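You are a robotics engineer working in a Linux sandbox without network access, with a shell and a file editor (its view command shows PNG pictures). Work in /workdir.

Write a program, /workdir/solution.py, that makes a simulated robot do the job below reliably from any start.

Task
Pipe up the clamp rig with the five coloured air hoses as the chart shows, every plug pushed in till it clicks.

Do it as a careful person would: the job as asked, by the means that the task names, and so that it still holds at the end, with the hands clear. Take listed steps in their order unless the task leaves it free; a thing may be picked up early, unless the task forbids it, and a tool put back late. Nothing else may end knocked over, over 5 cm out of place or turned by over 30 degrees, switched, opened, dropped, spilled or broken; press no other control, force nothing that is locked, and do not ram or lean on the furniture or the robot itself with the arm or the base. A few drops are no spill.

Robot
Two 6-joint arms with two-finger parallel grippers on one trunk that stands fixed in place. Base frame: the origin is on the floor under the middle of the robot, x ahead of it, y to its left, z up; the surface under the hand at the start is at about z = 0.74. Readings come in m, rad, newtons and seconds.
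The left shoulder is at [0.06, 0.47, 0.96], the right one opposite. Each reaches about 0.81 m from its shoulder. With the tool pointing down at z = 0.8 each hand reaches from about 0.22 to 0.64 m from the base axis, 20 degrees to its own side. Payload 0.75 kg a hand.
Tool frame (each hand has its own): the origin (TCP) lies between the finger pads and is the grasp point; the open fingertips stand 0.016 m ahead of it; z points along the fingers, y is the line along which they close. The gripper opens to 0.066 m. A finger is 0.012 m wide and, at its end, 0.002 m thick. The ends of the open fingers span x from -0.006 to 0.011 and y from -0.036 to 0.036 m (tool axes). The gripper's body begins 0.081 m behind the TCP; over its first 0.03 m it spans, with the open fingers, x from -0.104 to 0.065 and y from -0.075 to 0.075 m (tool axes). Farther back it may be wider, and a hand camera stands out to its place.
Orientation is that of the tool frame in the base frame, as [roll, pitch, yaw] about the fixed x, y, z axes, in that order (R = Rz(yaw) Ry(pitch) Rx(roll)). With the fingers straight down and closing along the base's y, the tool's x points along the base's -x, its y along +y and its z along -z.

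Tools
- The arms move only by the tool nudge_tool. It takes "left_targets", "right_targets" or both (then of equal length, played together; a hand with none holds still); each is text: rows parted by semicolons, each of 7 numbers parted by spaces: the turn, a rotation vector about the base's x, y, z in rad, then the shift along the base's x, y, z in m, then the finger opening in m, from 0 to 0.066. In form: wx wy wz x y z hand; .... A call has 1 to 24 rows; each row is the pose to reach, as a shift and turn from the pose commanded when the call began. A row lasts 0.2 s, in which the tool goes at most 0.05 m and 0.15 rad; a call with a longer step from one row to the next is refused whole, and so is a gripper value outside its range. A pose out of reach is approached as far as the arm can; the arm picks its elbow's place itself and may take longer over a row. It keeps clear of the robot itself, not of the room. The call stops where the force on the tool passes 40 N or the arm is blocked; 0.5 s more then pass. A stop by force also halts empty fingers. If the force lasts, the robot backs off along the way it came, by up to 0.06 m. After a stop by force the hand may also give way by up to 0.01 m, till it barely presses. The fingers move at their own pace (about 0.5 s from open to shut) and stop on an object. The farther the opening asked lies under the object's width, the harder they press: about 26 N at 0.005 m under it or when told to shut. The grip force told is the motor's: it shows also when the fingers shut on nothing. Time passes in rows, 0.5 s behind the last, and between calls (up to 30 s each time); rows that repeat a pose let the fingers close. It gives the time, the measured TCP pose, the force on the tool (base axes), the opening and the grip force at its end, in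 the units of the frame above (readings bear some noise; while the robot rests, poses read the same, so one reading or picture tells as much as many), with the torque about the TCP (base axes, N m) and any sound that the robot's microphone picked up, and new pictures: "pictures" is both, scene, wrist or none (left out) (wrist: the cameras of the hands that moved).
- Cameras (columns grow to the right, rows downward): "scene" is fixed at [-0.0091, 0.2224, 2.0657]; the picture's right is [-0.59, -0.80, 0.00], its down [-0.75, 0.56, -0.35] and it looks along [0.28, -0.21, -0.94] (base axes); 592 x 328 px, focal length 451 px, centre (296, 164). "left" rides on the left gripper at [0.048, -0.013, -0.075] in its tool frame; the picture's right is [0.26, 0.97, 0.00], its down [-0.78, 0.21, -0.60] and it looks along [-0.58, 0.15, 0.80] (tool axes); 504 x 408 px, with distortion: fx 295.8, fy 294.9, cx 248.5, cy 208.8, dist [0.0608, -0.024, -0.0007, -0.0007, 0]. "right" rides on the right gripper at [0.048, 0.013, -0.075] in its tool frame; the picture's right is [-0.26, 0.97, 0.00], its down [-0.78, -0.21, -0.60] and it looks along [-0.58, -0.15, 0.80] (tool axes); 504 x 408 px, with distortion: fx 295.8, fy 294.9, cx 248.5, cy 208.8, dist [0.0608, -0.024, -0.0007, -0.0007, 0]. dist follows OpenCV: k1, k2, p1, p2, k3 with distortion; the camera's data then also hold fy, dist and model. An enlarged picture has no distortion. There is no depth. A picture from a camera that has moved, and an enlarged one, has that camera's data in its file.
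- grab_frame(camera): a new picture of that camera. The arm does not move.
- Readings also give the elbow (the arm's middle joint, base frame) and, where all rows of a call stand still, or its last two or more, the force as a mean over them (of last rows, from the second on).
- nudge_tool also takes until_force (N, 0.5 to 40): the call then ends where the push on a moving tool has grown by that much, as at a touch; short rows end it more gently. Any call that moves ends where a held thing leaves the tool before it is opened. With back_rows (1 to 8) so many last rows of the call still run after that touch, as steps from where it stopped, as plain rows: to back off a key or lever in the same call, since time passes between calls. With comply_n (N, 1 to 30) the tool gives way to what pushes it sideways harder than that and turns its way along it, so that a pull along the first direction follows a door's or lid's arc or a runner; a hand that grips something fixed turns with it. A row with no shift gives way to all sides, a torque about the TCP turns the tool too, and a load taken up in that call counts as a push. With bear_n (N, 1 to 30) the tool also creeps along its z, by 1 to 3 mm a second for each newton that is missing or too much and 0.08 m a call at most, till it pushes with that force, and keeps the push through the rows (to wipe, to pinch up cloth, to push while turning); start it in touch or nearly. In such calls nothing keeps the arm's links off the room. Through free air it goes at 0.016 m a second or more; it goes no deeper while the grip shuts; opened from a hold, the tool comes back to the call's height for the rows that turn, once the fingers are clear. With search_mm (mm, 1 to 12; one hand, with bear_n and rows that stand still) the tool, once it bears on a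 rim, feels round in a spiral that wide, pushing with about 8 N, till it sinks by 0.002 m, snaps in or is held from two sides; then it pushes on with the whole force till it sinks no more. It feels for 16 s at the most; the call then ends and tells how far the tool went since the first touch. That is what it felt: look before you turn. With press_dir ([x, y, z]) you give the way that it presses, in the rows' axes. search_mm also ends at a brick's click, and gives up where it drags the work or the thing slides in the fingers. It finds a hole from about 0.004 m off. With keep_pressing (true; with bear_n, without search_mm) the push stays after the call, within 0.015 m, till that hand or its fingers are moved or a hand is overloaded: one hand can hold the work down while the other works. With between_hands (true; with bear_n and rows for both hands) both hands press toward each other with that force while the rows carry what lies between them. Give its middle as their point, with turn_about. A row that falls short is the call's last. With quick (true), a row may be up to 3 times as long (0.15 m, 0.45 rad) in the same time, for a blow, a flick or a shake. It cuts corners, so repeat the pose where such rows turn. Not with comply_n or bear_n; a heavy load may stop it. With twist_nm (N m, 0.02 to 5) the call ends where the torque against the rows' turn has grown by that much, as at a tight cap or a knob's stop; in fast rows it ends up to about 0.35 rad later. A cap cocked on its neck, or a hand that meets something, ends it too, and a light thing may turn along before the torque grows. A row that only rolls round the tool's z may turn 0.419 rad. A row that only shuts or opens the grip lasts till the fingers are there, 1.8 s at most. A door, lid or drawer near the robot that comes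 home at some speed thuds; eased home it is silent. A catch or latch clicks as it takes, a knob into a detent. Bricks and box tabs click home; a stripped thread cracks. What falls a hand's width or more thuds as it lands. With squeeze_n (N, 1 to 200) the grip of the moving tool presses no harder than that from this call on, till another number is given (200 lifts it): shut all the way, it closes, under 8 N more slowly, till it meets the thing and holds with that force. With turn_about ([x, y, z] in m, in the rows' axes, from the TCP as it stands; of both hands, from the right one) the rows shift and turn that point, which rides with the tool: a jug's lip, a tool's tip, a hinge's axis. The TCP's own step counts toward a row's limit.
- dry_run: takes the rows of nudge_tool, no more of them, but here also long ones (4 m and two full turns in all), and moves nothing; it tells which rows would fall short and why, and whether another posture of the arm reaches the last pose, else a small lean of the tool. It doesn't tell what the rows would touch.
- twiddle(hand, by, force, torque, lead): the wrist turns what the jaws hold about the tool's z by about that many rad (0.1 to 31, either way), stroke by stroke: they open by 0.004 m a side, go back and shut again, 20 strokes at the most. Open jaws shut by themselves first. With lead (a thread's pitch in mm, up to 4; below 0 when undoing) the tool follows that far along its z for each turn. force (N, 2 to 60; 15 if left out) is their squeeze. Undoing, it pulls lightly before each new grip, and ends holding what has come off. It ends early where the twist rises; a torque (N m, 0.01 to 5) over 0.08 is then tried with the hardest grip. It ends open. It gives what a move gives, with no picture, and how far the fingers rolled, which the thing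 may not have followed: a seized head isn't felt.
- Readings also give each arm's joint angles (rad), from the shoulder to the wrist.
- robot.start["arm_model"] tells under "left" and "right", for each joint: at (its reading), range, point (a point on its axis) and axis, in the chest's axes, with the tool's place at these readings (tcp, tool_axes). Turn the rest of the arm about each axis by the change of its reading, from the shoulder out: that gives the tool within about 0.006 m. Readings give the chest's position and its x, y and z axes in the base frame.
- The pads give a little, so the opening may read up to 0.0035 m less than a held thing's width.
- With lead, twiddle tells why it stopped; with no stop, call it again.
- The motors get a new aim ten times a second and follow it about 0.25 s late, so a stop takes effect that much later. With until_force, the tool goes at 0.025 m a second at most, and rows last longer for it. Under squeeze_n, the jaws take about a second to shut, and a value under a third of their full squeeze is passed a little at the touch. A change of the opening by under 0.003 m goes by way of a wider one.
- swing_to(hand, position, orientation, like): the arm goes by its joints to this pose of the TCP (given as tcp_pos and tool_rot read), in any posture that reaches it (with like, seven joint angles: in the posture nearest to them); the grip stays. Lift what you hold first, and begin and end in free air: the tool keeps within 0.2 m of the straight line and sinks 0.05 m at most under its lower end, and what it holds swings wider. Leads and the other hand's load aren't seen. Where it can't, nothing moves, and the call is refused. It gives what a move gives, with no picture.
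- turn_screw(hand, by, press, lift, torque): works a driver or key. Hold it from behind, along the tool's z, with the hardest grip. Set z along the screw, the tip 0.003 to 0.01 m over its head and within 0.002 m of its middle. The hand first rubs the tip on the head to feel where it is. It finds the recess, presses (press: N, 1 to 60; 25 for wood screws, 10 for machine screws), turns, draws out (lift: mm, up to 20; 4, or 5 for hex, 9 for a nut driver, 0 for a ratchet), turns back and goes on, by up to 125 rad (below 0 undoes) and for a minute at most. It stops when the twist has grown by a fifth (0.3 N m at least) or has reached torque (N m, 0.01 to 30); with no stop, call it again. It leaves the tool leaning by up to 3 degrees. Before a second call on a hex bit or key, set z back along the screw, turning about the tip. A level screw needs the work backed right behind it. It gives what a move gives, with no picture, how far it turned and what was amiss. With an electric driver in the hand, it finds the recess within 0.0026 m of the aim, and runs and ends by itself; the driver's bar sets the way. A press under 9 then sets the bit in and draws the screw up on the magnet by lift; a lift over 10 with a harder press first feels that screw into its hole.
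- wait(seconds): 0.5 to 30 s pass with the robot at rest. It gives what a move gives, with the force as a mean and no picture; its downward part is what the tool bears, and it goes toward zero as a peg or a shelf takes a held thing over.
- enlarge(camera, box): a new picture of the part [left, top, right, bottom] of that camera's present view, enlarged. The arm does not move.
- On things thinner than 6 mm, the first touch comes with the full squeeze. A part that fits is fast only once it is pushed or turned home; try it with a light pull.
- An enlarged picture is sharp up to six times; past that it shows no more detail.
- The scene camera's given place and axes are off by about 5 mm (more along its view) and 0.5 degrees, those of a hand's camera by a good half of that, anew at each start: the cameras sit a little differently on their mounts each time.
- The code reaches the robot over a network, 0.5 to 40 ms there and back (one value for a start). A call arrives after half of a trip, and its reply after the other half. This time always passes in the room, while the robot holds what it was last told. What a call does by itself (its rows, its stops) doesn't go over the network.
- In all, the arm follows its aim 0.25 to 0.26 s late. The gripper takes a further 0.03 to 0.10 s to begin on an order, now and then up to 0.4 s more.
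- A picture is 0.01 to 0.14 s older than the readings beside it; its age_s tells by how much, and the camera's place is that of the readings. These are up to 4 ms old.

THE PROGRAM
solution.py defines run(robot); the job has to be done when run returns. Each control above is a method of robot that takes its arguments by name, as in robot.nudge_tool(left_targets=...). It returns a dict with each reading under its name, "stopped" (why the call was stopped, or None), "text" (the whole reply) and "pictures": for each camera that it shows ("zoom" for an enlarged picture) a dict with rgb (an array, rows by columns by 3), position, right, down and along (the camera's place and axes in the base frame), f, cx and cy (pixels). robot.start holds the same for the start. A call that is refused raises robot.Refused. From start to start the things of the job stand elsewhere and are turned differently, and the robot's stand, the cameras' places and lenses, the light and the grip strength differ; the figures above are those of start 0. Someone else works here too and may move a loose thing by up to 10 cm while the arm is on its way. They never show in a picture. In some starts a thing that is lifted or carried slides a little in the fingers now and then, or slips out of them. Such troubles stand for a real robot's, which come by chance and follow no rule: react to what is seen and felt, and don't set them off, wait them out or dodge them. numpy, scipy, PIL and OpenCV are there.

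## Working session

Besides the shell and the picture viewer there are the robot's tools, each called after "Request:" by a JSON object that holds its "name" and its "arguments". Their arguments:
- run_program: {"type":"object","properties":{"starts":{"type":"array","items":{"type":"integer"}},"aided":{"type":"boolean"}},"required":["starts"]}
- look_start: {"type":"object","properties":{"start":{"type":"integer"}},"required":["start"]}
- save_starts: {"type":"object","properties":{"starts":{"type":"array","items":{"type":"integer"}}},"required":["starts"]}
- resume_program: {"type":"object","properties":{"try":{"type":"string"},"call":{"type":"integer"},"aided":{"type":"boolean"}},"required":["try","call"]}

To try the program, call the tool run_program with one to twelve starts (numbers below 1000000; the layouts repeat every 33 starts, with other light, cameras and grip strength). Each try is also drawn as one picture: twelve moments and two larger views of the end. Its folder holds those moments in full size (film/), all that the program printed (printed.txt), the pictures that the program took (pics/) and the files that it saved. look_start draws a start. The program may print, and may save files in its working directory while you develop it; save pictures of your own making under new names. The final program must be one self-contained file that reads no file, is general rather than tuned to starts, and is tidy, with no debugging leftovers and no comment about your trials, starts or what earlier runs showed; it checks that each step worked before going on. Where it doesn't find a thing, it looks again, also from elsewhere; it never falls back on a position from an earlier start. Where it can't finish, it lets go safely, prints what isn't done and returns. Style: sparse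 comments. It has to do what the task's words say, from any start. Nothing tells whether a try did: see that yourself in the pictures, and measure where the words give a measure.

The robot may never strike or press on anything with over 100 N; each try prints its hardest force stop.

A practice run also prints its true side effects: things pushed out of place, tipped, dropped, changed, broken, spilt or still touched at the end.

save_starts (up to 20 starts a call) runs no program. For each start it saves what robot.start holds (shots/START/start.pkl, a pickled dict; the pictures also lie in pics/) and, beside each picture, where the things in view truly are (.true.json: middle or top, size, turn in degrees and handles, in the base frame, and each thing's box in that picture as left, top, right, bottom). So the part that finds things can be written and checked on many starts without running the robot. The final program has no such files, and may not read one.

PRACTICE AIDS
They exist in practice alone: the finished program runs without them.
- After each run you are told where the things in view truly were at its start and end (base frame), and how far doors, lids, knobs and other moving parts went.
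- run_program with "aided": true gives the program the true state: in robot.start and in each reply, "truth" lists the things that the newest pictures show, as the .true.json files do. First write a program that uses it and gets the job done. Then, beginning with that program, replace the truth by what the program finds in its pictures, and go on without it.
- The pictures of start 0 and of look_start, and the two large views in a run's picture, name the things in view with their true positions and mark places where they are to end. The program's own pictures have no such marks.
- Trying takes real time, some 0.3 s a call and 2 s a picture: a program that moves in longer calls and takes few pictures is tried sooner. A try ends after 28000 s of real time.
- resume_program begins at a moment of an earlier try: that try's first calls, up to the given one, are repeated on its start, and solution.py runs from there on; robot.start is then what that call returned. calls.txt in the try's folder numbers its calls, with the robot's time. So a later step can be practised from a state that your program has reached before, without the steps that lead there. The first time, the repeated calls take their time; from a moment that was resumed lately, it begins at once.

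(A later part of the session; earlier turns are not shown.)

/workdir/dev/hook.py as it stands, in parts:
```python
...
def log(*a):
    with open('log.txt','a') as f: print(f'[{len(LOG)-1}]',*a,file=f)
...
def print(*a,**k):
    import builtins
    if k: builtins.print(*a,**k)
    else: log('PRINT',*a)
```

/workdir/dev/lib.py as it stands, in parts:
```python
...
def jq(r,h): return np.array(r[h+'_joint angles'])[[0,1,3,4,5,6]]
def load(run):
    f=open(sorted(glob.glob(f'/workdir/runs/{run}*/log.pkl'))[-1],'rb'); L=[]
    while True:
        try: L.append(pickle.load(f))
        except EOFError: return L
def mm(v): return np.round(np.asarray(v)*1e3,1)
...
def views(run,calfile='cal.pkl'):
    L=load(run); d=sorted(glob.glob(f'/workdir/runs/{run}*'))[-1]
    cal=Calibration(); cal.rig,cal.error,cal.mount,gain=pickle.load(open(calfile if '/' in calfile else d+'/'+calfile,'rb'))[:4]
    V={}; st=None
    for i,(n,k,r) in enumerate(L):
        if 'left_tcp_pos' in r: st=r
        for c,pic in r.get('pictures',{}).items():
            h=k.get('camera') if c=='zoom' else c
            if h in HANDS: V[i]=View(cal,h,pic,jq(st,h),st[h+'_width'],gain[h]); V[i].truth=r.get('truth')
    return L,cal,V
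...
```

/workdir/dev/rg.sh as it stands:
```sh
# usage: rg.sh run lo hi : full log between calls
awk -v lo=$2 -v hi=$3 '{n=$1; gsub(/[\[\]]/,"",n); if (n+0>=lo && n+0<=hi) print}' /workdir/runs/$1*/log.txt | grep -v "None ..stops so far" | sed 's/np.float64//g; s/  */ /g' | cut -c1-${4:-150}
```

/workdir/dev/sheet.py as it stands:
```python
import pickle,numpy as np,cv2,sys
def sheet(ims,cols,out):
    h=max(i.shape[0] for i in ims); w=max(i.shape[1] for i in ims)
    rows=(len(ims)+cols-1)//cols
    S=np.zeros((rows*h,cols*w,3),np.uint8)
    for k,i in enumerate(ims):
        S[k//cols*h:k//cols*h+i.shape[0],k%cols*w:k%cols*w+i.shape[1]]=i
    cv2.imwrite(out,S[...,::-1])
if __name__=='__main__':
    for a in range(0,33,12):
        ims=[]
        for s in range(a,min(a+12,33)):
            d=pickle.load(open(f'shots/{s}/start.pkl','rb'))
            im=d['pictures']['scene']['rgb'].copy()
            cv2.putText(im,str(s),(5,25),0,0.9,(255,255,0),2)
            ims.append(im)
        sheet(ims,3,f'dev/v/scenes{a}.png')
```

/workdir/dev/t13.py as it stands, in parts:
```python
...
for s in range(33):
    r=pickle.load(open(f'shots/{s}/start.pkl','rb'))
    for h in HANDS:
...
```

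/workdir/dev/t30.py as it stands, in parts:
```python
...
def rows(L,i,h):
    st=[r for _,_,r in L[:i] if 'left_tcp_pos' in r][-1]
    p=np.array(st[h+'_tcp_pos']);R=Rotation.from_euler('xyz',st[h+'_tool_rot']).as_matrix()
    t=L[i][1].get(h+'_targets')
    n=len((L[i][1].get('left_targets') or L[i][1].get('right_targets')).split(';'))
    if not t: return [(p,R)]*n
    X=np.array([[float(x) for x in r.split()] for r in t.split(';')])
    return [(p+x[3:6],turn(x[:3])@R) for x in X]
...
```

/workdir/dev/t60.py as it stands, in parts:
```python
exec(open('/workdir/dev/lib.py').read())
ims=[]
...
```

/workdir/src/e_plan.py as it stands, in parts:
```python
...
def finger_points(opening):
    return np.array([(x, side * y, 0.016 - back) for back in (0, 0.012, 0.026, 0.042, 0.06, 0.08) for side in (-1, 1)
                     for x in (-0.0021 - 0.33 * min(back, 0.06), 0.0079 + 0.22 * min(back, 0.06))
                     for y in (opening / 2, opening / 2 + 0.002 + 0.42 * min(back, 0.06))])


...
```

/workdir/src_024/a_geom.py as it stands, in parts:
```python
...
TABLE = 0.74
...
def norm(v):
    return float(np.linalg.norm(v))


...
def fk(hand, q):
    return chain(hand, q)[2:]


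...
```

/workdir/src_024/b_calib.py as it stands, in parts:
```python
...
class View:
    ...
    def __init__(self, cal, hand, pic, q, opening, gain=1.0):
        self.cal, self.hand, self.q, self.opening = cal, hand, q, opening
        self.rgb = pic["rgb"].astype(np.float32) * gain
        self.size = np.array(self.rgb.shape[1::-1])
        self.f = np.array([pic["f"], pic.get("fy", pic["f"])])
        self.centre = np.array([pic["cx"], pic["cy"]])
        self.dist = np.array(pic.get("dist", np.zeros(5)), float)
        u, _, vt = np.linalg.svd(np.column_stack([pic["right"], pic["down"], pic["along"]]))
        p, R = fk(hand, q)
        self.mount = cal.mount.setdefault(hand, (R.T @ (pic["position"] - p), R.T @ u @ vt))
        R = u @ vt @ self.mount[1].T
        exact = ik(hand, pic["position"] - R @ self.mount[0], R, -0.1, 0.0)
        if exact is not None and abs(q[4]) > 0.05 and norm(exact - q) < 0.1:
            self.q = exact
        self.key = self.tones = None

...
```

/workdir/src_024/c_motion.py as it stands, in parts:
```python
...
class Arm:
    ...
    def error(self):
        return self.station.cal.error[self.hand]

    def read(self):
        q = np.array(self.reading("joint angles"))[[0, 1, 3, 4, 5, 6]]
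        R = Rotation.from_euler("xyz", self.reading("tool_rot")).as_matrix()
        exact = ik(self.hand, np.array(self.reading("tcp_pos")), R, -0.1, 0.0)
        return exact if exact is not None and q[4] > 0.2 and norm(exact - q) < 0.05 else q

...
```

View /workdir/dev/v/s.png

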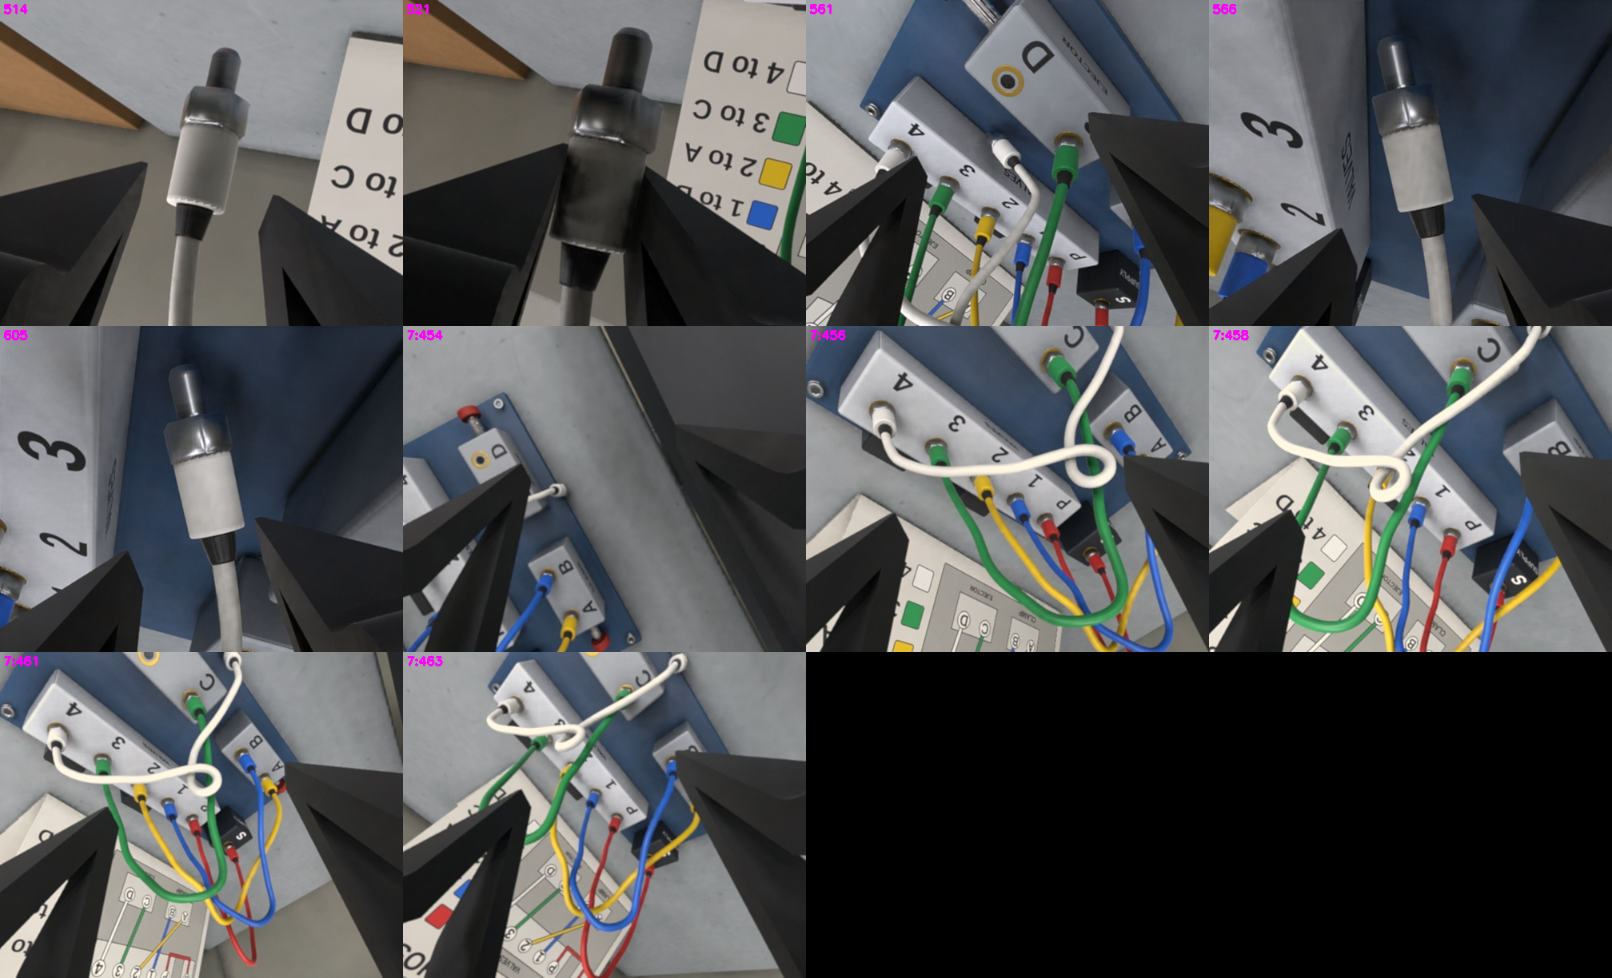

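```bash
cd /workdir && cat > dev/t61.py <<'E'
import re,glob,numpy as np
tot=0
for d in sorted(glob.glob('runs/02[3-6]*')):
    col=None; rows=[]
    for l in open(d+'/log.txt'):
        m=re.search(r"== \('\w+', \['(\w+)'",l)
        if m: col=m[1]
        m=re.search(r"^\[(\d+)\]\s+held (\w+) tip \[(.*?)\] slant (\S+) y \S+ s=(\S+) .*tilt (\d+) az.*err \[(.*?)\] ttilt (\d+)",l)
        if m: rows.append((int(m[1]),m[2],col,float(m[4]),float(m[5]),np.array(m[7].split(),float),int(m[6])-int(m[8]),m[3]))
    if not rows: continue
    med={h:np.median([r[5] for r in rows if r[1]==h],axis=0) for h in ('left','right') if any(r[1]==h for r in rows)}
    for r in rows:
        tot+=1
        e=np.linalg.norm(r[5]-med[r[1]])
        if e>6 or abs(r[6])>7 or r[4]<0.45: print(d[5:],r[0],r[1],r[2],'slant',r[3],'s',r[4],'e',round(e,1),'dt',r[6],r[7])
print(tot)
E
python3 dev/t61.py
```

```text
023_start0 60 right red slant 51.4 s 0.64 e 6.8 dt -4 27.3  0.  28.2
023_start0 76 left red slant 47.3 s 0.51 e 8.7 dt -1 21.7 -0.2 32.2
023_start0 217 right yellow slant 48.6 s 0.62 e 8.1 dt -1 25.4  0.3 30.1
023_start0 233 left yellow slant 48.0 s 0.65 e 7.2 dt 0 26.5 -0.  23.2
023_start15 323 left green slant 58.8 s 0.37 e 4.4 dt -7 28.2  0.5 28.5
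023_start15 328 left green slant 57.9 s 0.33 e 16.9 dt -7 22.6  3.2 40.6
023_start15 366 left green slant 67.5 s 0.34 e 10.9 dt 2 27.1  1.3 33.3
023_start15 497 left white slant 54.3 s 0.4 e 4.7 dt -15 22.9 -0.3 22.5
023_start20 515 left white slant 50.4 s 0.43 e 2.0 dt -6 27.3  0.2 29.5
023_start20 554 left white slant 45.0 s 0.41 e 5.9 dt -1 21.6  1.9 35.4
023_start20 556 left white slant 48.3 s 0.4 e 1.1 dt -8 26.2  0.6 30.5
023_start20 559 left white slant 55.8 s 0.36 e 2.7 dt -2 29.3 -0.2 27.2
023_start27 180 left blue slant 63.3 s 0.44 e 3.6 dt -2 30.6 -0.7 24.1
023_start27 220 left blue slant 64.1 s 0.43 e 0.6 dt -2 30.7 -0.4 23.9
023_start27 255 right yellow slant 49.9 s 0.53 e 7.1 dt 0 25.5  0.2 29.9
023_start27 422 left green slant 71.7 s 0.38 e 4.6 dt 7 31.3  0.2 26.8
023_start27 441 left green slant 63.5 s 0.42 e 3.5 dt -2 31.8 -0.3 22.8
023_start27 489 left green slant 62.9 s 0.34 e 13.0 dt -1 27.2  2.1 34.5
023_start27 491 left green slant 58.8 s 0.42 e 14.9 dt 0 25.2  3.1 37.8
023_start27 493 left green slant 59.6 s 0.45 e 14.2 dt -6 25.9  2.8 36.2
023_start27 552 right green slant 49.4 s 0.4 e 1.1 dt -7 23.5  0.3 35.2
023_start27 559 right green slant 55.5 s 0.42 e 0.7 dt 1 26.2  0.9 32.3
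023_start27 616 right white slant 57.6 s 0.41 e 1.8 dt -2 28.   0.3 26.1
023_start27 640 left white slant 71.8 s 0.34 e 6.5 dt 7 27.4  0.1 21.3
023_start3 554 left white slant 68.9 s 0.27 e 0.1 dt 3 31.6 -0.3 28. 
023_start3 557 left white slant 46.6 s 0.34 e 18.0 dt 35 33.5 27.3 33.8
023_start3 560 left white slant 63.6 s 0.28 e 30.7 dt -21 46.6 26.7 10.4
023_start3 618 right white slant 60.2 s 0.5 e 4.9 dt 8 34.   1.3 28.1
023_start3 623 right white slant 58.7 s 0.4 e 4.1 dt -8 33.5  1.  29. 
023_start3 640 right white slant 57.7 s 0.4 e 2.8 dt -1 30.5  0.5 27.8
023_start3 642 right white slant 57.2 s 0.41 e 3.0 dt 0 30.3  0.5 27.9
023_start8 135 left blue slant 52.3 s 0.65 e 6.4 dt 0 28.6 -0.8 29.4
023_start8 300 left green slant 82.1 s 0.29 e 4.5 dt -3 34.2 -0.2 16.7
023_start8 430 left white slant 91.6 s 0.32 e 12.6 dt -10 29.1  0.5 17.2
023_start8 487 right white slant 55.3 s 0.41 e 3.7 dt 0 36.3  1.6 24.8
023_start8 491 right white slant 48.3 s 0.44 e 3.1 dt -1 33.9  1.  27.4
024_start0 83 right red slant 57.2 s 0.66 e 4.0 dt -8 26.6 -0.4 31.6
024_start0 97 right red slant 58.5 s 0.66 e 6.0 dt 0 27.3 -0.1 29.4
024_start0 108 left red slant 52.1 s 0.62 e 6.0 dt -2 27.5 -0.4 24.4
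024_start0 147 left blue slant 49.7 s 0.78 e 9.4 dt -1 27.3 -0.4 30.4
024_start0 151 left blue slant 45.3 s 0.69 e 6.1 dt -6 25.8 -0.2 31.2
024_start0 225 right yellow slant 49.3 s 0.77 e 6.9 dt -2 25.7  0.4 31.3
024_start0 303 left green slant 59.0 s 0.66 e 6.2 dt -2 30.   0.3 28.7
024_start0 307 left green slant 55.2 s 0.56 e 6.5 dt -6 28.6  0.6 30.5
024_start11 148 left blue slant 57.5 s 0.62 e 3.4 dt -9 27.5  0.2 30.4
024_start11 188 left blue slant 59.1 s 0.62 e 2.5 dt -8 28.2  0.2 29.5
024_start11 400 left green slant 49.4 s 0.57 e 1.6 dt -9 25.9  0.3 32.6
024_start17 145 left blue slant 47.2 s 0.7 e 6.4 dt -4 23.9  0.4 32.8
024_start17 619 right white slant 64.3 s 0.71 e 1.6 dt 11 31.5  0.1 20.2
024_start17 708 right white slant 36.6 s 0.58 e 9.0 dt 16 14.6 -0.6 42.6
024_start17 710 right white slant 43.7 s 0.6 e 5.8 dt -12 19.5 -2.9 38.7
024_start17 731 right white slant 36.1 s 0.46 e 11.8 dt 10 11.1 -1.5 44. 
024_start17 753 right white slant 31.2 s 0.58 e 9.1 dt 21 10.2 -0.5 42.9
024_start22 199 right blue slant 58.8 s 0.62 e 8.1 dt 1 26.9 -0.6 24.4
024_start27 440 left white slant 48.0 s 0.43 e 1.8 dt -1 23.1 -0.9 26. 
024_start30 140 left blue slant 56.4 s 0.7 e 6.3 dt -3 28.4 -0.2 28.5
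024_start5 61 right red slant 63.5 s 0.71 e 25.8 dt 6 27.   0.7 27.7
024_start8 144 left blue slant 45.5 s 0.77 e 7.4 dt -4 25.1  0.3 30.9
024_start8 314 left green slant 51.0 s 0.64 e 4.1 dt -8 28.1 -0.3 31.9
025_start11 296 right white slant 36.7 s 0.75 e 2.4 dt -8 17.3  0.4 39.5
025_start17 285 right white slant 42.9 s 0.8 e 7.4 dt -1 21.8  0.5 32.7
025_start30 60 left green slant 48.8 s 0.69 e 7.6 dt -2 25.9 -0.3 31.9
025_start30 183 right white slant 49.8 s 0.8 e 6.6 dt -2 24.3  0.  31.6
025_start30 187 right white slant 50.5 s 0.57 e 6.5 dt -2 24.4  0.3 31.5
025_start30 230 right white slant 43.7 s 0.71 e 2.4 dt -9 20.5 -0.2 37.9
025_start8 95 right green slant 61.7 s 0.68 e 6.9 dt -2 30.1  0.1 21.5
025_start8 307 right white slant 53.6 s 0.43 e 7.8 dt -5 27.7 -0.6 25.3
025_start8 313 right white slant 57.4 s 0.8 e 6.7 dt 9 30.5  0.3 20.4
025_start8 363 right white slant 43.0 s 0.65 e 4.1 dt -8 24.8 -1.1 30.6
025_start8 379 right white slant 44.3 s 0.69 e 0.8 dt -8 26.2 -0.3 27.3
025_start8 383 right white slant 50.5 s 0.71 e 1.9 dt 14 28.5  0.1 25.8
026_start1 63 right red slant 49.6 s 0.8 e 9.0 dt -3 25.  -0.1 28.8
026_start1 246 right yellow slant 50.4 s 0.8 e 10.5 dt -3 25.9 -0.3 29.7
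026_start10 595 right white slant 53.6 s 0.7 e 6.3 dt 2 26.6 -0.6 36. 
026_start12 1101 right white slant 56.0 s 0.52 e 7.3 dt 1 20.3 -1.6 39.1
026_start2 554 right white slant 68.8 s 0.73 e 6.4 dt -9 31.7 -0.6 24.2
026_start6 521 left white slant 93.3 s 0.39 e 19.1 dt 31 28.7 -1.5 -8.9
026_start9 556 right white slant 56.8 s 0.65 e 2.2 dt -8 27.2  0.3 31.1
026_start9 586 right white slant 47.3 s 0.59 e 4.1 dt 10 23.4 -0.4 35.2
026_start9 604 right white slant 55.5 s 0.65 e 2.5 dt 8 26.5  0.  32. 
979
```

```bash
cd /workdir && ls shots | tr '\n' ' '; ls shots/10 shots/10/pics; python3 -c "
import json,glob
d=json.load(open(glob.glob('shots/10/pics/*scene*.true.json')[0]))
T=d if isinstance(d,list) else d.get('things',d)
print([t['name'] for t in T]); print([t for t in T if 'red' in t['name']])"
```

```text
0 1 10 11 12 13 14 15 16 17 18 19 2 20 21 22 23 24 25 26 27 28 29 3 30 31 32 4 5 6 7 8 9 shots/10:
pics
start.pkl

shots/10/pics:
000_left.json
000_left.png
000_left.true.json
000_right.json
000_right.png
000_right.true.json
000_scene.json
000_scene.png
000_scene.true.json
['red air hose', 'red hose plug', 'red hose plug', 'blue air hose', 'blue hose plug', 'blue hose plug', 'yellow air hose', 'yellow hose plug', 'yellow hose plug', 'green air hose', 'green hose plug', 'green hose plug', 'white air hose', 'white hose plug', 'white hose plug']
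[{'name': 'red air hose', 'centre': [0.354, -0.262, 0.745], 'corners': [[0.322, -0.183, 0.747], [0.349, -0.329, 0.743], [0.383, -0.319, 0.743], [0.335, -0.18, 0.746]], 'top_z': 0.75, 'box': [272, 211, 308, 255]}, {'name': 'red hose plug', 'centre': [0.323, -0.231, 0.748], 'size': [0.015, 0.017, 0.04], 'yaw': 33.0, 'tilt': 88, 'foot_top_z': [0.74, 0.756], 'box': [270, 219, 284, 231]}, {'name': 'red hose plug', 'centre': [0.301, -0.198, 0.748], 'size': [0.015, 0.017, 0.04], 'yaw': -143.0, 'tilt': 90, 'foot_top_z': [0.74, 0.755], 'box': [260, 212, 273, 224]}]
```

```bash
cd /workdir && cat > dev/t62.py <<'E'
exec(open('/workdir/dev/lib.py').read())
ims=[]
for s in range(33):
    st=pickle.load(open(f'shots/{s}/start.pkl','rb')); p=st['pictures']['scene']
    # top-down rectification
    ys,xs=np.meshgrid(np.linspace(0.56,-0.5,392),np.linspace(0.6,0.19,152))
    P=np.stack([xs,ys,0*xs+0.745],-1)-np.array(p['position']); z=P@np.array(p['along'])
    u=p['cx']+p['f']*(P@np.array(p['right']))/z; v=p['cy']+p['f']*(P@np.array(p['down']))/z
    im=cv2.remap(p['rgb'],u.astype(np.float32),v.astype(np.float32),cv2.INTER_CUBIC)
    cv2.putText(im,str(s),(4,16),0,.6,(255,0,255),2); ims.append(im)
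sheet(ims,4,'/workdir/dev/v/s.png')
E
python3 dev/t62.py
cat > dev/t63.py <<'E'
import re,glob,numpy as np
R=[]
for d in sorted(glob.glob('runs/02[3-6]*')):
    ho=False
    for l in open(d+'/log.txt'):
        if "== ('hand_over'" in l: ho=True; held=None
        elif '== (' in l: ho=False
        m=re.search(r"held (\w+) .*\| \[(.*?)\]",l)
        if ho and m and held is None: held=(m[1],np.array(m[2].split(),float))
        m=re.search(r"^\[(\d+)\]\s+find (\w+) \d \| \[(.*?)\] tilt (\d+) az (\S+) s=(\S+) err \[(.*?)\] ttilt (\d+)",l)
        if ho and m:
            c=np.array(m[3].split(),float)-np.array(m[7].split(),float); s=1 if held[0]=='right' else -1
            R.append((d[5:],m[2],*(c-[330,-150*s,905])*[1,s,1],int(m[8]),float(m[6]))); ho=False
A=np.array([r[2:] for r in R]); print(len(A)); print(np.percentile(A,[0,5,25,50,75,95,100],axis=0).round(2))
for r in R:
    if r[5]>35 or np.linalg.norm(r[2:5])>70: print(r[0],r[1],np.round(r[2:],1))
E
python3 dev/t63.py
```

```text
158
[[-1.090e+02 -1.060e+02 -5.000e+01  3.000e+00  1.500e-01]
 [-6.245e+01 -6.215e+01 -2.700e+01  1.170e+01  2.600e-01]
 [-9.000e+00 -3.950e+01 -3.750e+00  1.400e+01  4.100e-01]
 [ 2.000e+00  6.000e+00  3.000e+00  1.400e+01  5.300e-01]
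 [ 8.000e+00  3.500e+01  1.475e+01  1.575e+01  6.000e-01]
 [ 2.315e+01  4.415e+01  3.900e+01  6.165e+01  6.600e-01]
 [ 5.200e+01  6.200e+01  2.090e+02  8.600e+01  7.400e-01]]
023_start0 yellow [-73.   44.    0.    3.    0.7]
023_start20 red [ 16.  -68.    9.   14.    0.5]
023_start20 blue [ 10.  -77.   -1.   14.    0.6]
023_start27 green [ 29.  -71.  -48.   12.    0.6]
023_start3 green [-5.80e+01 -6.30e+01  2.09e+02  4.80e+01  2.00e-01]
023_start8 green [-42.  -79.   43.   57.    0.4]
023_start8 green [-27.  -42.   39.   57.    0.5]
024_start11 green [-10.  -23.   43.   39.    0.5]
024_start17 white [ 52.   39.  -31.   15.    0.3]
024_start17 white [  4.   62.  -33.   15.    0.4]
024_start8 green [-52.  -47.   33.   55.    0.5]
025_start11 green [ -9.  -17.   20.   40.    0.5]
025_start8 green [-49.  -43.   27.   60.    0.4]
025_start8 green [-65.  -15.   24.   60.    0.3]
025_start8 green [-29.  -57.   25.   60.    0.5]
025_start8 white [ 23.   53.  -44.   21.    0.4]
026_start10 red [-92.  -36.   34.   86.    0.2]
026_start10 red [-71.  -69.   27.   86.    0.2]
026_start10 red [-77.  -29.   29.   84.    0.2]
026_start10 red [-60.  -60.   28.   84.    0.3]
026_start10 red [ -72.  -106.    42.    72.     0.2]
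026_start10 red [-62.  -63.   29.   80.    0.3]
026_start10 red [-95.  -61.   33.   71.    0.3]
026_start10 red [-109.    -6.    27.    71.     0.2]
026_start2 red [-46.   -4.  147.   27.    0.2]
026_start2 red [-25.  -48.  148.   26.    0.3]
```

View /workdir/dev/v/s.png

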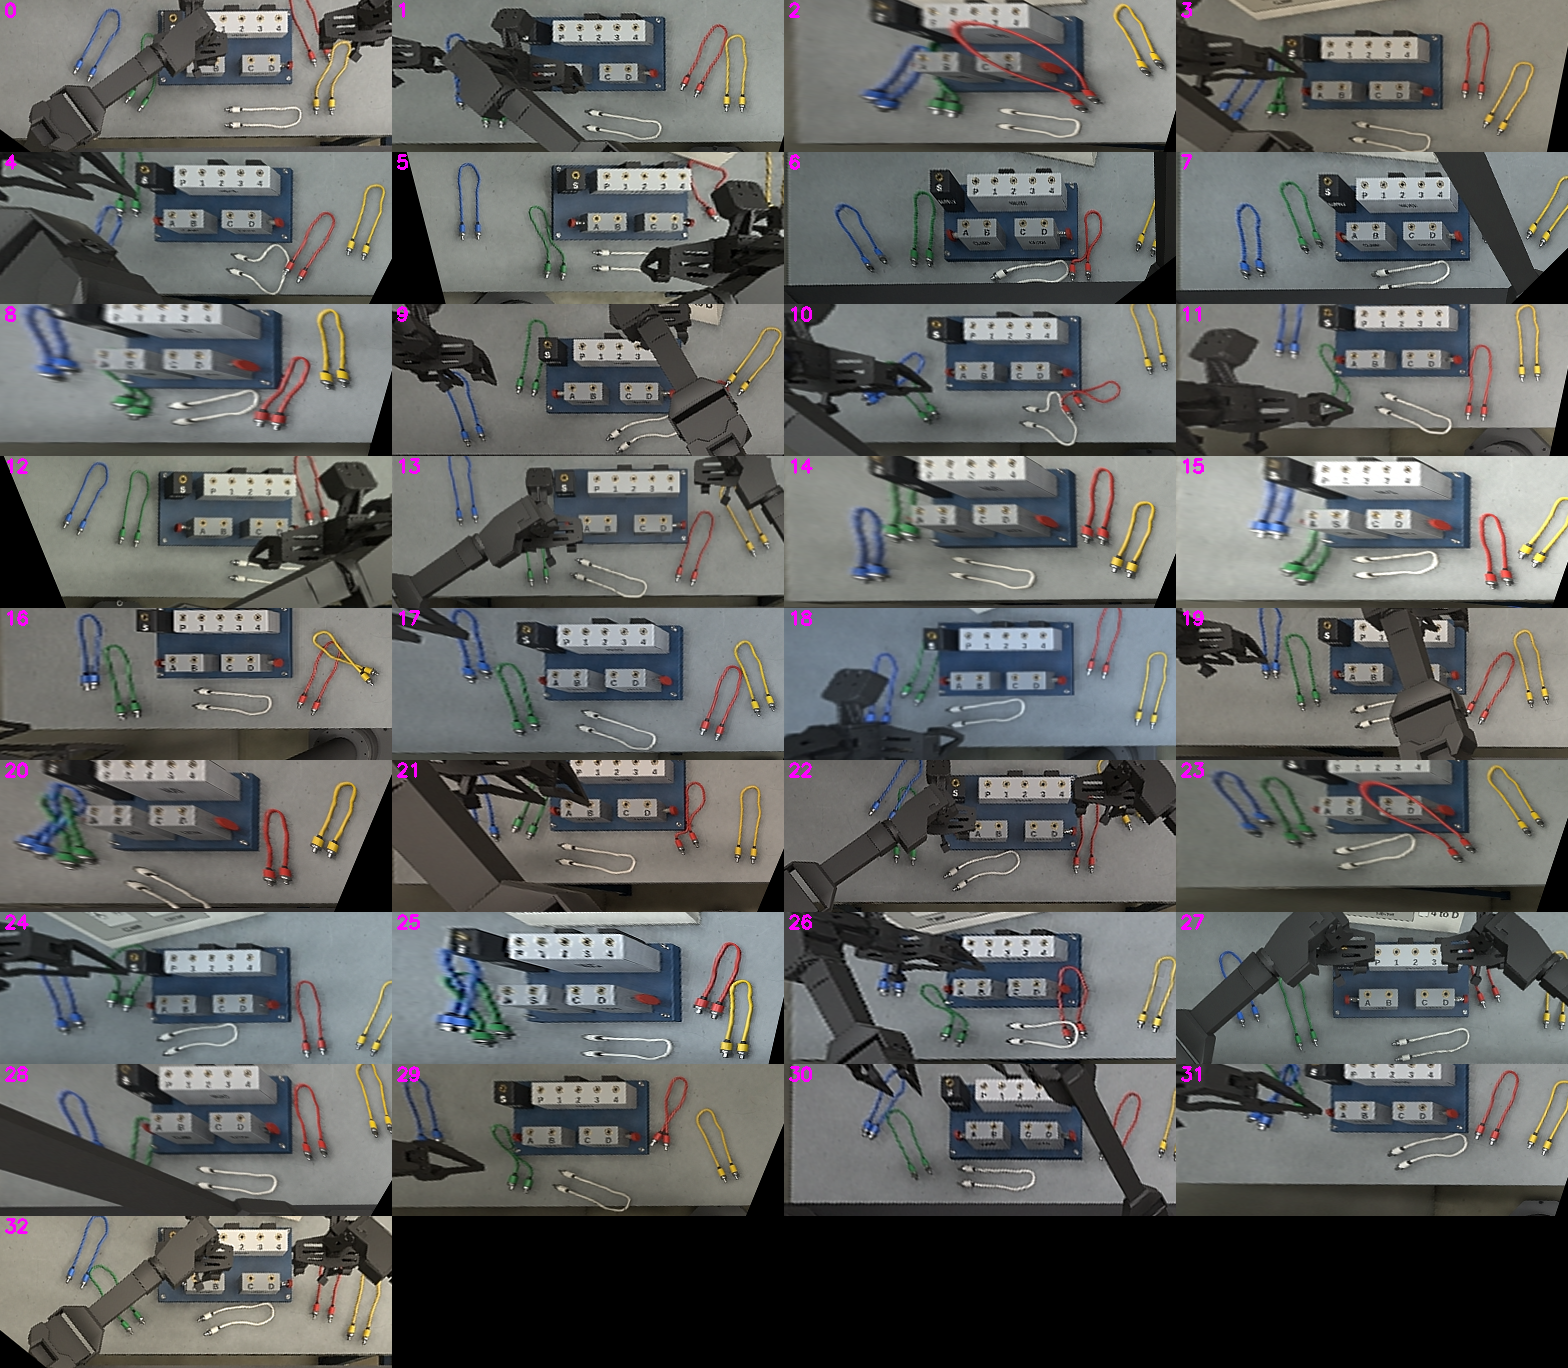

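```bash
cd /workdir && cat > dev/t64.py <<'E'
exec(open('/workdir/dev/lib.py').read())
L=load('026_start6')
for k in list(range(563,573))+list(range(604,611)):
    n,a,r=L[k]
    if 'right_tcp_pos' in r: print(k,n,mm(r['right_tcp_pos']),r['right_force'],mm(r['right_width']),r.get('heard'))
E
python3 dev/t64.py; sh dev/rg.sh 026_start6 561 610 135 | grep close_in; for s in 10 2 4 9; do grep -A7 "standing" runs/026_start$s/log.txt | grep "standing\|find white 2\|take\|refind" | sed 's/  */ /g' | cut -c1-110; done
```

```text
563 nudge_tool [ 389.4 -163.6  847.4] [0.6, -0.2, 2.6] 28.2 None
565 nudge_tool [ 399.7 -145.5  820. ] [-5.5, -3.5, 3.1] 28.2 None
567 nudge_tool [ 405.4 -132.6  799.9] [-4.6, -4.7, 3.5] 28.2 None
568 nudge_tool [ 405.6 -128.7  795.9] [-4.2, -4.3, 4.3] 28.2 None
569 nudge_tool [ 407.4 -126.7  793. ] [-6.1, -3.9, 2.4] 28.2 None
570 nudge_tool [ 407.2 -126.6  792.6] [-4.4, -5.2, 5.2] 28.2 None
571 nudge_tool [ 407.1 -126.4  792.4] [-4.3, -3.8, 2.3] 0.0 None
572 nudge_tool [ 406.8 -126.6  792.2] [-0.2, -0.6, 0.6] 0.0 None
604 nudge_tool [ 404.2 -141.7  820.6] [-6.9, -2.4, 4.0] 27.7 None
606 nudge_tool [ 404.7 -128.5  799.9] [-5.5, -3.9, 4.1] 27.7 None
607 nudge_tool [ 404.8 -126.6  796.8] [-5.3, -4.1, 5.8] 27.7 None
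608 nudge_tool [ 404.5 -124.6  794.1] [-5.2, -4.5, 3.0] 27.7 None
609 nudge_tool [ 404.2 -124.4  793.8] [-5.2, -3.7, 4.0] 0.0 None
610 nudge_tool [ 404.  -124.5  793.3] [1.8, 2.6, -0.3] 0.0 None
[570] close_in [ 0.6 -0.5 1.3] [ 1. 1. -1. 1. -1. -1.]
[608] close_in [-0.1 -0.6 -0.4] [ 1. 1. -1. 1. -1. -1.]
[640] standing 5 [ 332.1 -123.6 746. ]
[651] find white 2 | [360. -84.8 755.2] tilt 32 az -175 s=0.50 err [ 5. 4.2 -2.8] ttilt 34 | [465. -14.7 805.7
[651] take right side [-0.83 0.11 0.55] 63.0
[653] refind [357.7 -83.3 757.9] tilt 41 az -179 s=0.48 err [ 2.7 5.7 -0.1] ttilt 34 moved [-2.2 1.6 1.9]
[655] refind [359.6 -83.9 757.6] tilt 33 az -176 s=0.53 err [ 4.6 5.1 -0.4] ttilt 34 moved [ 1.9 -0.6 -0.3]
[532] standing 6 [ 320.5 -131.9 746. ]
[543] find white 2 | [ 360.2 -139.8 768.3] tilt 26 az -177 s=0.44 err [-3.8 -0.8 0.3] ttilt 27 | [ 461.6 -155.
[543] take right side [-0.9 0.06 0.43] 63.0
[545] refind [ 359.1 -138.1 770.6] tilt 14 az -158 s=0.51 err [-4.9 0.9 2.6] ttilt 27 moved [-1.2 2.2 3.2]
[547] refind [ 363.2 -139.1 766.3] tilt 19 az -168 s=0.68 err [-0.8 -0.1 -1.7] ttilt 27 moved [ 4.1 -1. -4.3]
[436] standing 6 [ 319.5 -133.8 746. ]
[447] find white 2 | [ 347.7 -133. 758.1] tilt 39 az -166 s=0.40 err [-6.3 -2. 0.1] ttilt 36 | [402.2 -32.8 78
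[447] take right side [-0.81 0.31 0.5 ] 63.0
[449] refind [ 346.7 -132. 759.2] tilt 42 az -170 s=0.52 err [-7.3 -1. 1.2] ttilt 36 moved [-2.3 0.9 1.8]
[451] refind [ 347. -132.2 758.6] tilt 40 az -168 s=0.55 err [-7. -1.2 0.6] ttilt 36 moved [ 0.3 -0.2 -0.6]
[634] standing 5 [ 247.9 -121.8 746. ]
[647] find white 2 | [ 307.6 -188. 760.6] tilt 30 az -172 s=0.46 err [ 1.6 -0. -0.4] ttilt 31 | [ 347.4 -173.2
[647] take right side [-0.85 -0.12 0.52] 50.0
[649] refind [ 307. -188.1 761.4] tilt 31 az -172 s=0.43 err [ 1. -0.1 0.4] ttilt 31 moved [-0.3 0.1 0.4]
[651] refind [ 306.5 -188. 762.4] tilt 30 az -171 s=0.50 err [0.5 0. 1.4] ttilt 31 moved [-0.5 0.2 1. ]
```

```bash
cd /workdir && grep "enter -> False" runs/026_start9/log.txt | sed 's/np.float64//g; s/  */ /g' | cut -c1-100; sh dev/rg.sh 026_start9 548 630 120 | grep -v "tip run" | head -70; sh dev/rg.sh 026_start2 350 372 130
```

```text
[121] enter -> False S [ 0.5 -0.1 -1. ] [1.3, -1.1, 13.0] 8
[136] enter -> False S [-0.2 0.2 -2.9] [2.3, -4.4, 8.2] 10
[150] enter -> False S [ 0.2 -0.1 -1. ] [0.9, -1.1, 14.9] 7
[163] enter -> False S [-0.4 -0.4 -1.3] [-1.4, -3.1, 13.2] 8
[356] enter -> False A [-0.1 -0.1 -4.3] [4.9, -7.1, 8.3] 10
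[370] enter -> False A [-0.6 -0.8 -1.5] [2.0, -1.5, 12.2] 9
[385] enter -> False A [ 0.3 -1. -1.7] [2.8, -4.8, 8.4] 8
[402] enter -> False A [ 1.2 -0.7 -3.7] [4.6, -9.4, 7.0] 12
[566] enter -> False 4 [ 0.6 1.2 -2.2] [-0.7, 1.6, 13.8] 8
[581] enter -> False 4 [ 0.7 1.2 -2.6] [-3.6, -2.0, 15.0] 10
[601] enter -> False 4 [ 0.2 1.9 -2.4] [-3.5, 0.1, 14.5] 9
[548] held left tip [27.8 0.2 23.5] slant 53.2 y 0.8 s=0.60 w=13.3 | [227.4 -99.6 954.3] tilt 6 az -94 s=0.60 err [ 3.4 
[548] == ('insert', ['white', ['4', 'D']]) t 846.9 cpu 180
[548] share [('right', '4', (-124.9)), ('left', 'D', (143.2))]
[552] held right tip [27.5 -0.2 30.7] slant 57.7 y -0.2 s=0.63 w=13.3 | [ 472.2 -177.7 836.9] tilt 5 az 50 s=0.63 err [ 
[554] held right tip [25.6 0.2 33.1] slant 53.0 y -0.0 s=0.59 w=13.3 | [ 471.8 -175.9 837.8] tilt 5 az 55 s=0.59 err [ 3
[556] held right tip [27.2 0.3 31.1] slant 56.8 y 0.4 s=0.65 w=13.3 | [ 469. -183.1 836.1] tilt 4 az -134 s=0.65 err [ 4
[558] socket [-1.1 -0.6 0.4]
[560] tip [-0.7 1.2 1.3] F [-5.8, -1.3, 5.6] 0.0
[561] tip [-0.2 1.4 -0.3] F [-5.0, -0.6, 5.1] 0.0
[562] tip [-0.5 1.5 -1. ] F [-4.1, 1.1, 4.9] 0.0
[563] tip [-0.1 1.4 -2.1] F [-6.1, -1.7, 8.8] 2.0
[564] tip [ 0.4 1.3 -2.1] F [-2.4, -0.2, 6.5] 2.0
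[565] tip [ 0.5 1.2 -2.2] F [-1.9, -0.3, 9.1] 4.0
[566] tip [ 0.6 1.2 -2.2] F [-0.7, 1.6, 13.8] 6.0
[566] enter -> False 4 [ 0.6 1.2 -2.2] [-0.7, 1.6, 13.8] 8
[569] held right tip [27.8 0.3 30.3] slant 58.2 y -0.2 s=0.65 w=13.3 | [ 468.4 -182.6 836.5] tilt 1 az -106 s=0.65 err [
[571] socket [-0.1 0. -0. ]
[575] tip [-0.4 0.5 1. ] F [-5.2, -0.1, 5.6] 0.0
[576] tip [-0.6 0.7 -0.6] F [-5.7, -0.6, 4.4] 0.0
[577] tip [ 0.1 0.4 -1.6] F [-5.1, 0.2, 5.5] 0.0
[578] tip [ 0.2 0.6 -2. ] F [-5.5, -1.5, 7.0] 0.0
[579] tip [ 0.6 0.8 -2.1] F [-5.0, -2.0, 7.3] 2.0
[580] tip [ 0.8 1. -2.2] F [-3.9, -0.6, 9.8] 4.0
[581] tip [ 0.7 1.2 -2.6] F [-3.6, -2.0, 15.0] 6.0
[581] enter -> False 4 [ 0.7 1.2 -2.6] [-3.6, -2.0, 15.0] 10
[584] held right tip [29.6 0.4 27.4] slant 62.1 y 0.5 s=0.66 w=13.3 | [ 469.1 -184.4 836. ] tilt 4 az -132 s=0.66 err [ 
[586] held right tip [23.4 -0.4 35.2] slant 47.3 y -0.8 s=0.59 w=13.3 | [ 469.7 -179.8 835.1] tilt 14 az 51 s=0.59 err [
[588] held right tip [31. 0.8 25.2] slant 64.9 y 0.9 s=0.74 w=13.3 | [ 465.1 -185.2 837.2] tilt 17 az -131 s=0.74 err [ 
[590] socket None
[592] socket [-0.2 0. -0. ]
[595] tip [-0.6 0.8 0.8] F [-4.7, -1.0, 6.1] 0.0
[596] tip [-1. 0.9 -1.3] F [-6.7, -0.7, 5.4] 0.0
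[597] tip [-0.4 1.6 -2.2] F [-7.3, -1.1, 7.5] 0.0
[598] tip [-0.1 1.9 -2.1] F [-6.0, -1.1, 8.1] 0.0
[599] tip [-0. 1.9 -2.2] F [-6.3, -2.2, 8.9] 2.0
[600] tip [ 0.1 2. -2.2] F [-6.7, -1.0, 12.3] 4.0
[601] tip [ 0.2 1.9 -2.4] F [-3.5, 0.1, 14.5] 6.0
[601] enter -> False 4 [ 0.2 1.9 -2.4] [-3.5, 0.1, 14.5] 9
[604] held right tip [26.5 0. 32. ] slant 55.5 y 0.1 s=0.65 w=13.3 | [ 472.3 -178.7 838.6] tilt 9 az 51 s=0.65 err [ 4.3
[606] held right tip [28.7 0.2 28.8] slant 60.1 y 0.3 s=0.69 w=13.3 | [ 467.6 -184.2 838.6] tilt 4 az -135 s=0.69 err [ 
[608] held right tip [29.4 0.3 27.8] slant 62.0 y 0.4 s=0.67 w=13.3 | [ 466.5 -181.9 834.6] tilt 2 az -122 s=0.67 err [ 
[610] socket None
[612] socket [ 0. -0.2 -0.1]
[614] tip [-0.5 0.7 2.2] F [-5.6, -0.4, 5.1] 0.0
[615] tip [-0.4 1.3 0.9] F [-6.5, -0.9, 4.8] 0.0
[616] tip [-0.5 1. -1. ] F [-6.8, -0.3, 4.9] 0.0
[617] tip [-0.3 1.1 -2. ] F [-5.6, -1.1, 5.3] 0.0
[618] tip [-0.1 1.3 -2.7] F [-6.5, -0.9, 6.0] 0.0
[619] tip [ 0.6 1.2 -3. ] F [-2.4, 2.0, 5.6] 2.0
[620] tip [ 0.3 0.8 -4. ] F [0.7, 2.3, 5.0] 4.0
[621] tip [ 0.4 0.9 -4.1] F [-0.5, 2.9, 5.6] 4.0
[622] tip [-0.5 0.1 -5.6] F [3.2, 3.8, 6.5] 6.0
[622] enter -> True 4 [-0.5 0.1 -5.6] [3.2, 3.8, 6.5] 10
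[623] tip [-0.7 -0.5 -6.9] F [-1.2, 0.9, 8.0] 4.0
[624] tip [-0.5 -0.5 -7.7] F [-2.9, -0.1, 11.1] 4.0
[625] tip [-0.6 -0.6 -8.8] F [-0.1, 1.8, 13.1] 7.0
[626] tip [-0.5 -0.5 -9.6] F [-4.1, -1.6, 16.2] 7.0
[627] tip [ -0.7 -1. -11. ] F [1.3, 2.9, 16.0] 10.0
[628] reply nudge_tool None ['heard: snap']
[628] tip [ -0.8 -1.1 -12.5] F [1.3, 3.7, 15.4] 10.0
[629] tip [ -0.5 -0.8 -13.3] F [-1.9, -0.5, 12.7] 6
[629] push -> True 4 [ -0.5 -0.8 -13.3] [-1.9, -0.5, 12.7] 7
[354] DONE yellow 581.8 [[0.411, 0.037, 0.801], [0.517, -0.085, 0.8]]
[354] == ('fetch', ['green', ['3', 'C']]) t 581.8 cpu 136
[354] find green 1 | [317.6 155. 755.2] tilt 84 az 169 s=0.47 err [2.6 0. 8.2] ttilt 90 | [309.3 114.6 754.4] tilt 85 az 170 s=0.4
[354] find green 1 | [309.4 112.1 747.7] tilt 72 az 172 s=0.42 err [ 1.4 -0.9 -0.3] ttilt 90 | [312.1 112.3 757.7] tilt 56 az 177 
[354] find green 1 | [396.3 81.8 737.1] tilt 23 az -138 s=0.19 err [ 88.3 -31.2 -10.9] ttilt 90 | [491.3 120.1 719.4] tilt 39 az -
[354] find green 1 | [309. 115.2 742.3] tilt 74 az 156 s=0.59 err [ 1. 2.2 -5.7] ttilt 90 | [313.7 150.6 750.6] tilt 87 az 164 s=0
[354] find green 1 | [755.3 26. 716. ] tilt 70 az -176 s=0.18 err [447.3 -87. -32. ] ttilt 90 | [736.3 24.3 748.8] tilt 129 az 159
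[354] find green 1 | [ 708.6 -120.3 762.4] tilt 104 az -83 s=0.17 err [ 400.6 -233.3 14.4] ttilt 90 | [755.5 -97.8 743.2] tilt 90 
[358] find green 2 | [316.7 153.7 743.6] tilt 84 az 169 s=0.50 err [ 1.7 -1.3 -3.4] ttilt 90 | [308. 112.6 745.5] tilt 90 az 168 s
[358] take left side [-0.11 0.2 0.97] 56.0
[360] refind [316.5 154.2 748. ] tilt 88 az 169 s=0.53 err [ 1.5 -0.8 1. ] ttilt 90 moved [-0.6 0.4 4.7]
[362] refind [316.7 154. 747.9] tilt 88 az 169 s=0.62 err [ 1.7 -1. 0.9] ttilt 90 moved [ 0.2 -0.1 -0.1]
[366] reply nudge_tool stopped in row 1 (left hand): the force on the tool passed its limit at 40 N (the readings are from after t
[368] PRINT green hose: a move was stopped: stopped in row 1 (left hand): the force on the tool passed its limit at 40 N (the read
[368] == ('recover', 'a move was stopped: stopped in row 1 (left hand): the force on the tool passed its limit at 40 N (the readin
[372] == ('fetch', ['green', ['3', 'C']]) t 621.2 cpu 152
```

```bash
cd /workdir && cat > dev/t64.py <<'E'
exec(open('/workdir/dev/lib.py').read())
L,cal,V=views('026_start2')
for k in list(range(359,369)):
    n,a,r=L[k]
    if 'left_tcp_pos' in r:
        q=jq(r,'left'); e=cal.error['left']; p,R=fk('left',q+e[:6]); p=p+R@e[12:]
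        P=p+finger_points(0.028)@R.T
        print(k,n,mm(p),'low',mm(P[:,2].min()-TABLE),r['left_force'],mm(r['left_width']),np.round(q,3),a.get('left_targets','')[-70:])
E
python3 dev/t64.py; grep -h "hardest\|force stop" runs/026*/printed.txt runs/026*/*.txt 2>/dev/null | head; ls runs/026_start2
```

```text
359 nudge_tool [362.7 156.  814.3] low 56.5 [0.6, -0.8, 2.9] 28.0 [0.635 0.719 1.395 0.365 1.421 0.264] 00679 0.02800;0.30850 0.14405 0.92206 0.03783 0.01841 -0.04663 0.02800
361 nudge_tool [352.5 153.6 779.7] low 22.4 [-8.5, 5.9, 2.2] 28.0 [0.634 0.826 1.356 0.41  1.443 0.25 ] 908 0.02800;0.00592 0.09950 0.00367 -0.00758 -0.00527 -0.03022 0.02800
363 nudge_tool [348.9 152.7 770.5] low 13.0 [1.3, 5.3, 21.3] 28.0 [0.637 0.827 1.388 0.422 1.395 0.246] 776 0.02800;0.01072 0.01520 0.00133 -0.01783 -0.00007 -0.02233 0.02800
364 nudge_tool [349.2 150.9 766.9] low 9.2 [8.4, 2.1, 22.9] 28.0 [0.639 0.819 1.41  0.428 1.353 0.236] 0.00304 -0.00594 -0.00228 -0.00816 -0.00008 -0.00878 0.02800
365 nudge_tool [349.6 149.8 762.7] low 4.6 [22.8, -2.9, 22.5] 28.0 [0.641 0.806 1.443 0.433 1.297 0.225] 0.01174 0.00211 -0.00677 -0.01271 0.00150 -0.00976 0.02800
366 nudge_tool [339.3 152.3 757.8] low 0.1 [-6.5, 4.5, 0.9] 28.0 [0.653 0.81  1.463 0.429 1.3   0.246] 0.01712 0.01734 -0.01228 -0.01268 0.00284 -0.00500 0.02800
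367 swing_to [339.4 152.2 757.7] low 0.1 [0.4, 3.6, 10.0] 28.1 [0.653 0.81  1.463 0.429 1.299 0.255] 
368 swing_to [339.4 152.2 757.7] low 0.1 [2.1, 4.5, 12.0] 28.1 [0.653 0.81  1.463 0.429 1.299 0.255] 
cal.pkl
calls.txt
film
film.png
log.pkl
log.txt
pics
printed.txt
solution.py
state102.pkl
state109.pkl
state110.pkl
state127.pkl
state153.pkl
state180.pkl
state196.pkl
state213.pkl
state238.pkl
state265.pkl
state286.pkl
state304.pkl
state327.pkl
state354.pkl
state36.pkl
state368.pkl
state372.pkl
state407.pkl
state425.pkl
state448.pkl
state474.pkl
state490.pkl
state507.pkl
state532.pkl
state539.pkl
state555.pkl
state61.pkl
state66.pkl
```

```bash
cd /workdir && for d in runs/02[0-6]*; do awk -v d=$(basename $d) '/== \(/{if($0!~/recover/)st=$0} /took tip/{took=$1} /PRINT.*(not held|left the tool)/{s=st; gsub(/ t [0-9.]+ cpu.*/,"",s); print d,$1,"took",took,substr(s,1,60)}' $d/log.txt; done | head -50; sed -n 1,30p src/b_calib.py; grep -n "def yellowness" -A8 src/*.py
```

```text
023_start0 [510] took [278] [486] == ('fetch', ['green', ['3', 'C']])
023_start20 [64] took [58] [61] == ('hand_over', ['red'])
023_start20 [384] took [319] [367] == ('fetch', ['green', ['3', 'C']])
023_start27 [434] took [415] [418] == ('hand_over', ['green'])
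023_start27 [680] took [611] [648] == ('fetch', ['white', ['D']])
023_start8 [523] took [485] [487] == ('insert', ['white', ['4', 'D']])
024_start30 [564] took [470] [532] == ('fetch', ['white', ['D']])
024_start5 [64] took [59] [34] == ('fetch', ['red', ['S', 'P']])
026_start2 [61] took  [36] == ('fetch', ['red', ['S', 'P']])
026_start6 [459] took [458] [445] == ('fetch', ['white', ['4', 'D']])
026_start6 [462] took [458] [445] == ('fetch', ['white', ['4', 'D']])
026_start6 [571] took [519] [557] == ('fetch', ['white', ['D']])
026_start6 [609] took [519] [576] == ('fetch', ['white', ['D']])

# ---------------------------------------------------------------- pictures and calibration

class Calibration:
    """The rig's place, and for each arm: joint offsets, camera shift and turn, fingertip shift."""

    SPREAD = np.r_[np.radians([1.0, 1.0, 1.0, 3.0, 2.0, 1.5]), [0.004] * 3, [0.005] * 3, [0.0007] * 3]

    def __init__(self):
        self.rig = None
        self.error = {hand: np.zeros(15) for hand in HANDS}
        self.mount = {}
        self.marks = []

    def to_world(self, points, rig=None):
        x, y, yaw = self.rig if rig is None else rig
        return np.asarray(points) @ rot_z(yaw).T + [x, y, PORT_Z]

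    def port(self, name):
        return self.to_world(PORTS[name])

    def fit(self):
        def residuals(x):
            errors = dict(zip(HANDS, x[3:].reshape(2, 15)))
            out = [errors[hand] / self.SPREAD for hand in HANDS]
            for view, points, pixels, sigma, on_hand in self.marks:
                e = errors[view.hand]
                if on_hand:
                    seen = view.project(view.tool_to_world(points, e), e)
                else:
src/b_calib.py:120:def yellowness(rgb):
src/b_calib.py-121-    return ((rgb[..., 0] + rgb[..., 1]) / 2 - rgb[..., 2]) / (rgb.mean(-1) + 30)
src/b_calib.py-122-
src/b_calib.py-123-
src/b_calib.py-124-def brass_rings(view):
src/b_calib.py-125-    """Pixel centres of the closed brass rings in a picture."""
src/b_calib.py-126-    y = yellowness(cv2.GaussianBlur(view.rgb, (0, 0), 0.6))
src/b_calib.py-127-    y -= np.median(y)
src/b_calib.py-128-    found = []
```

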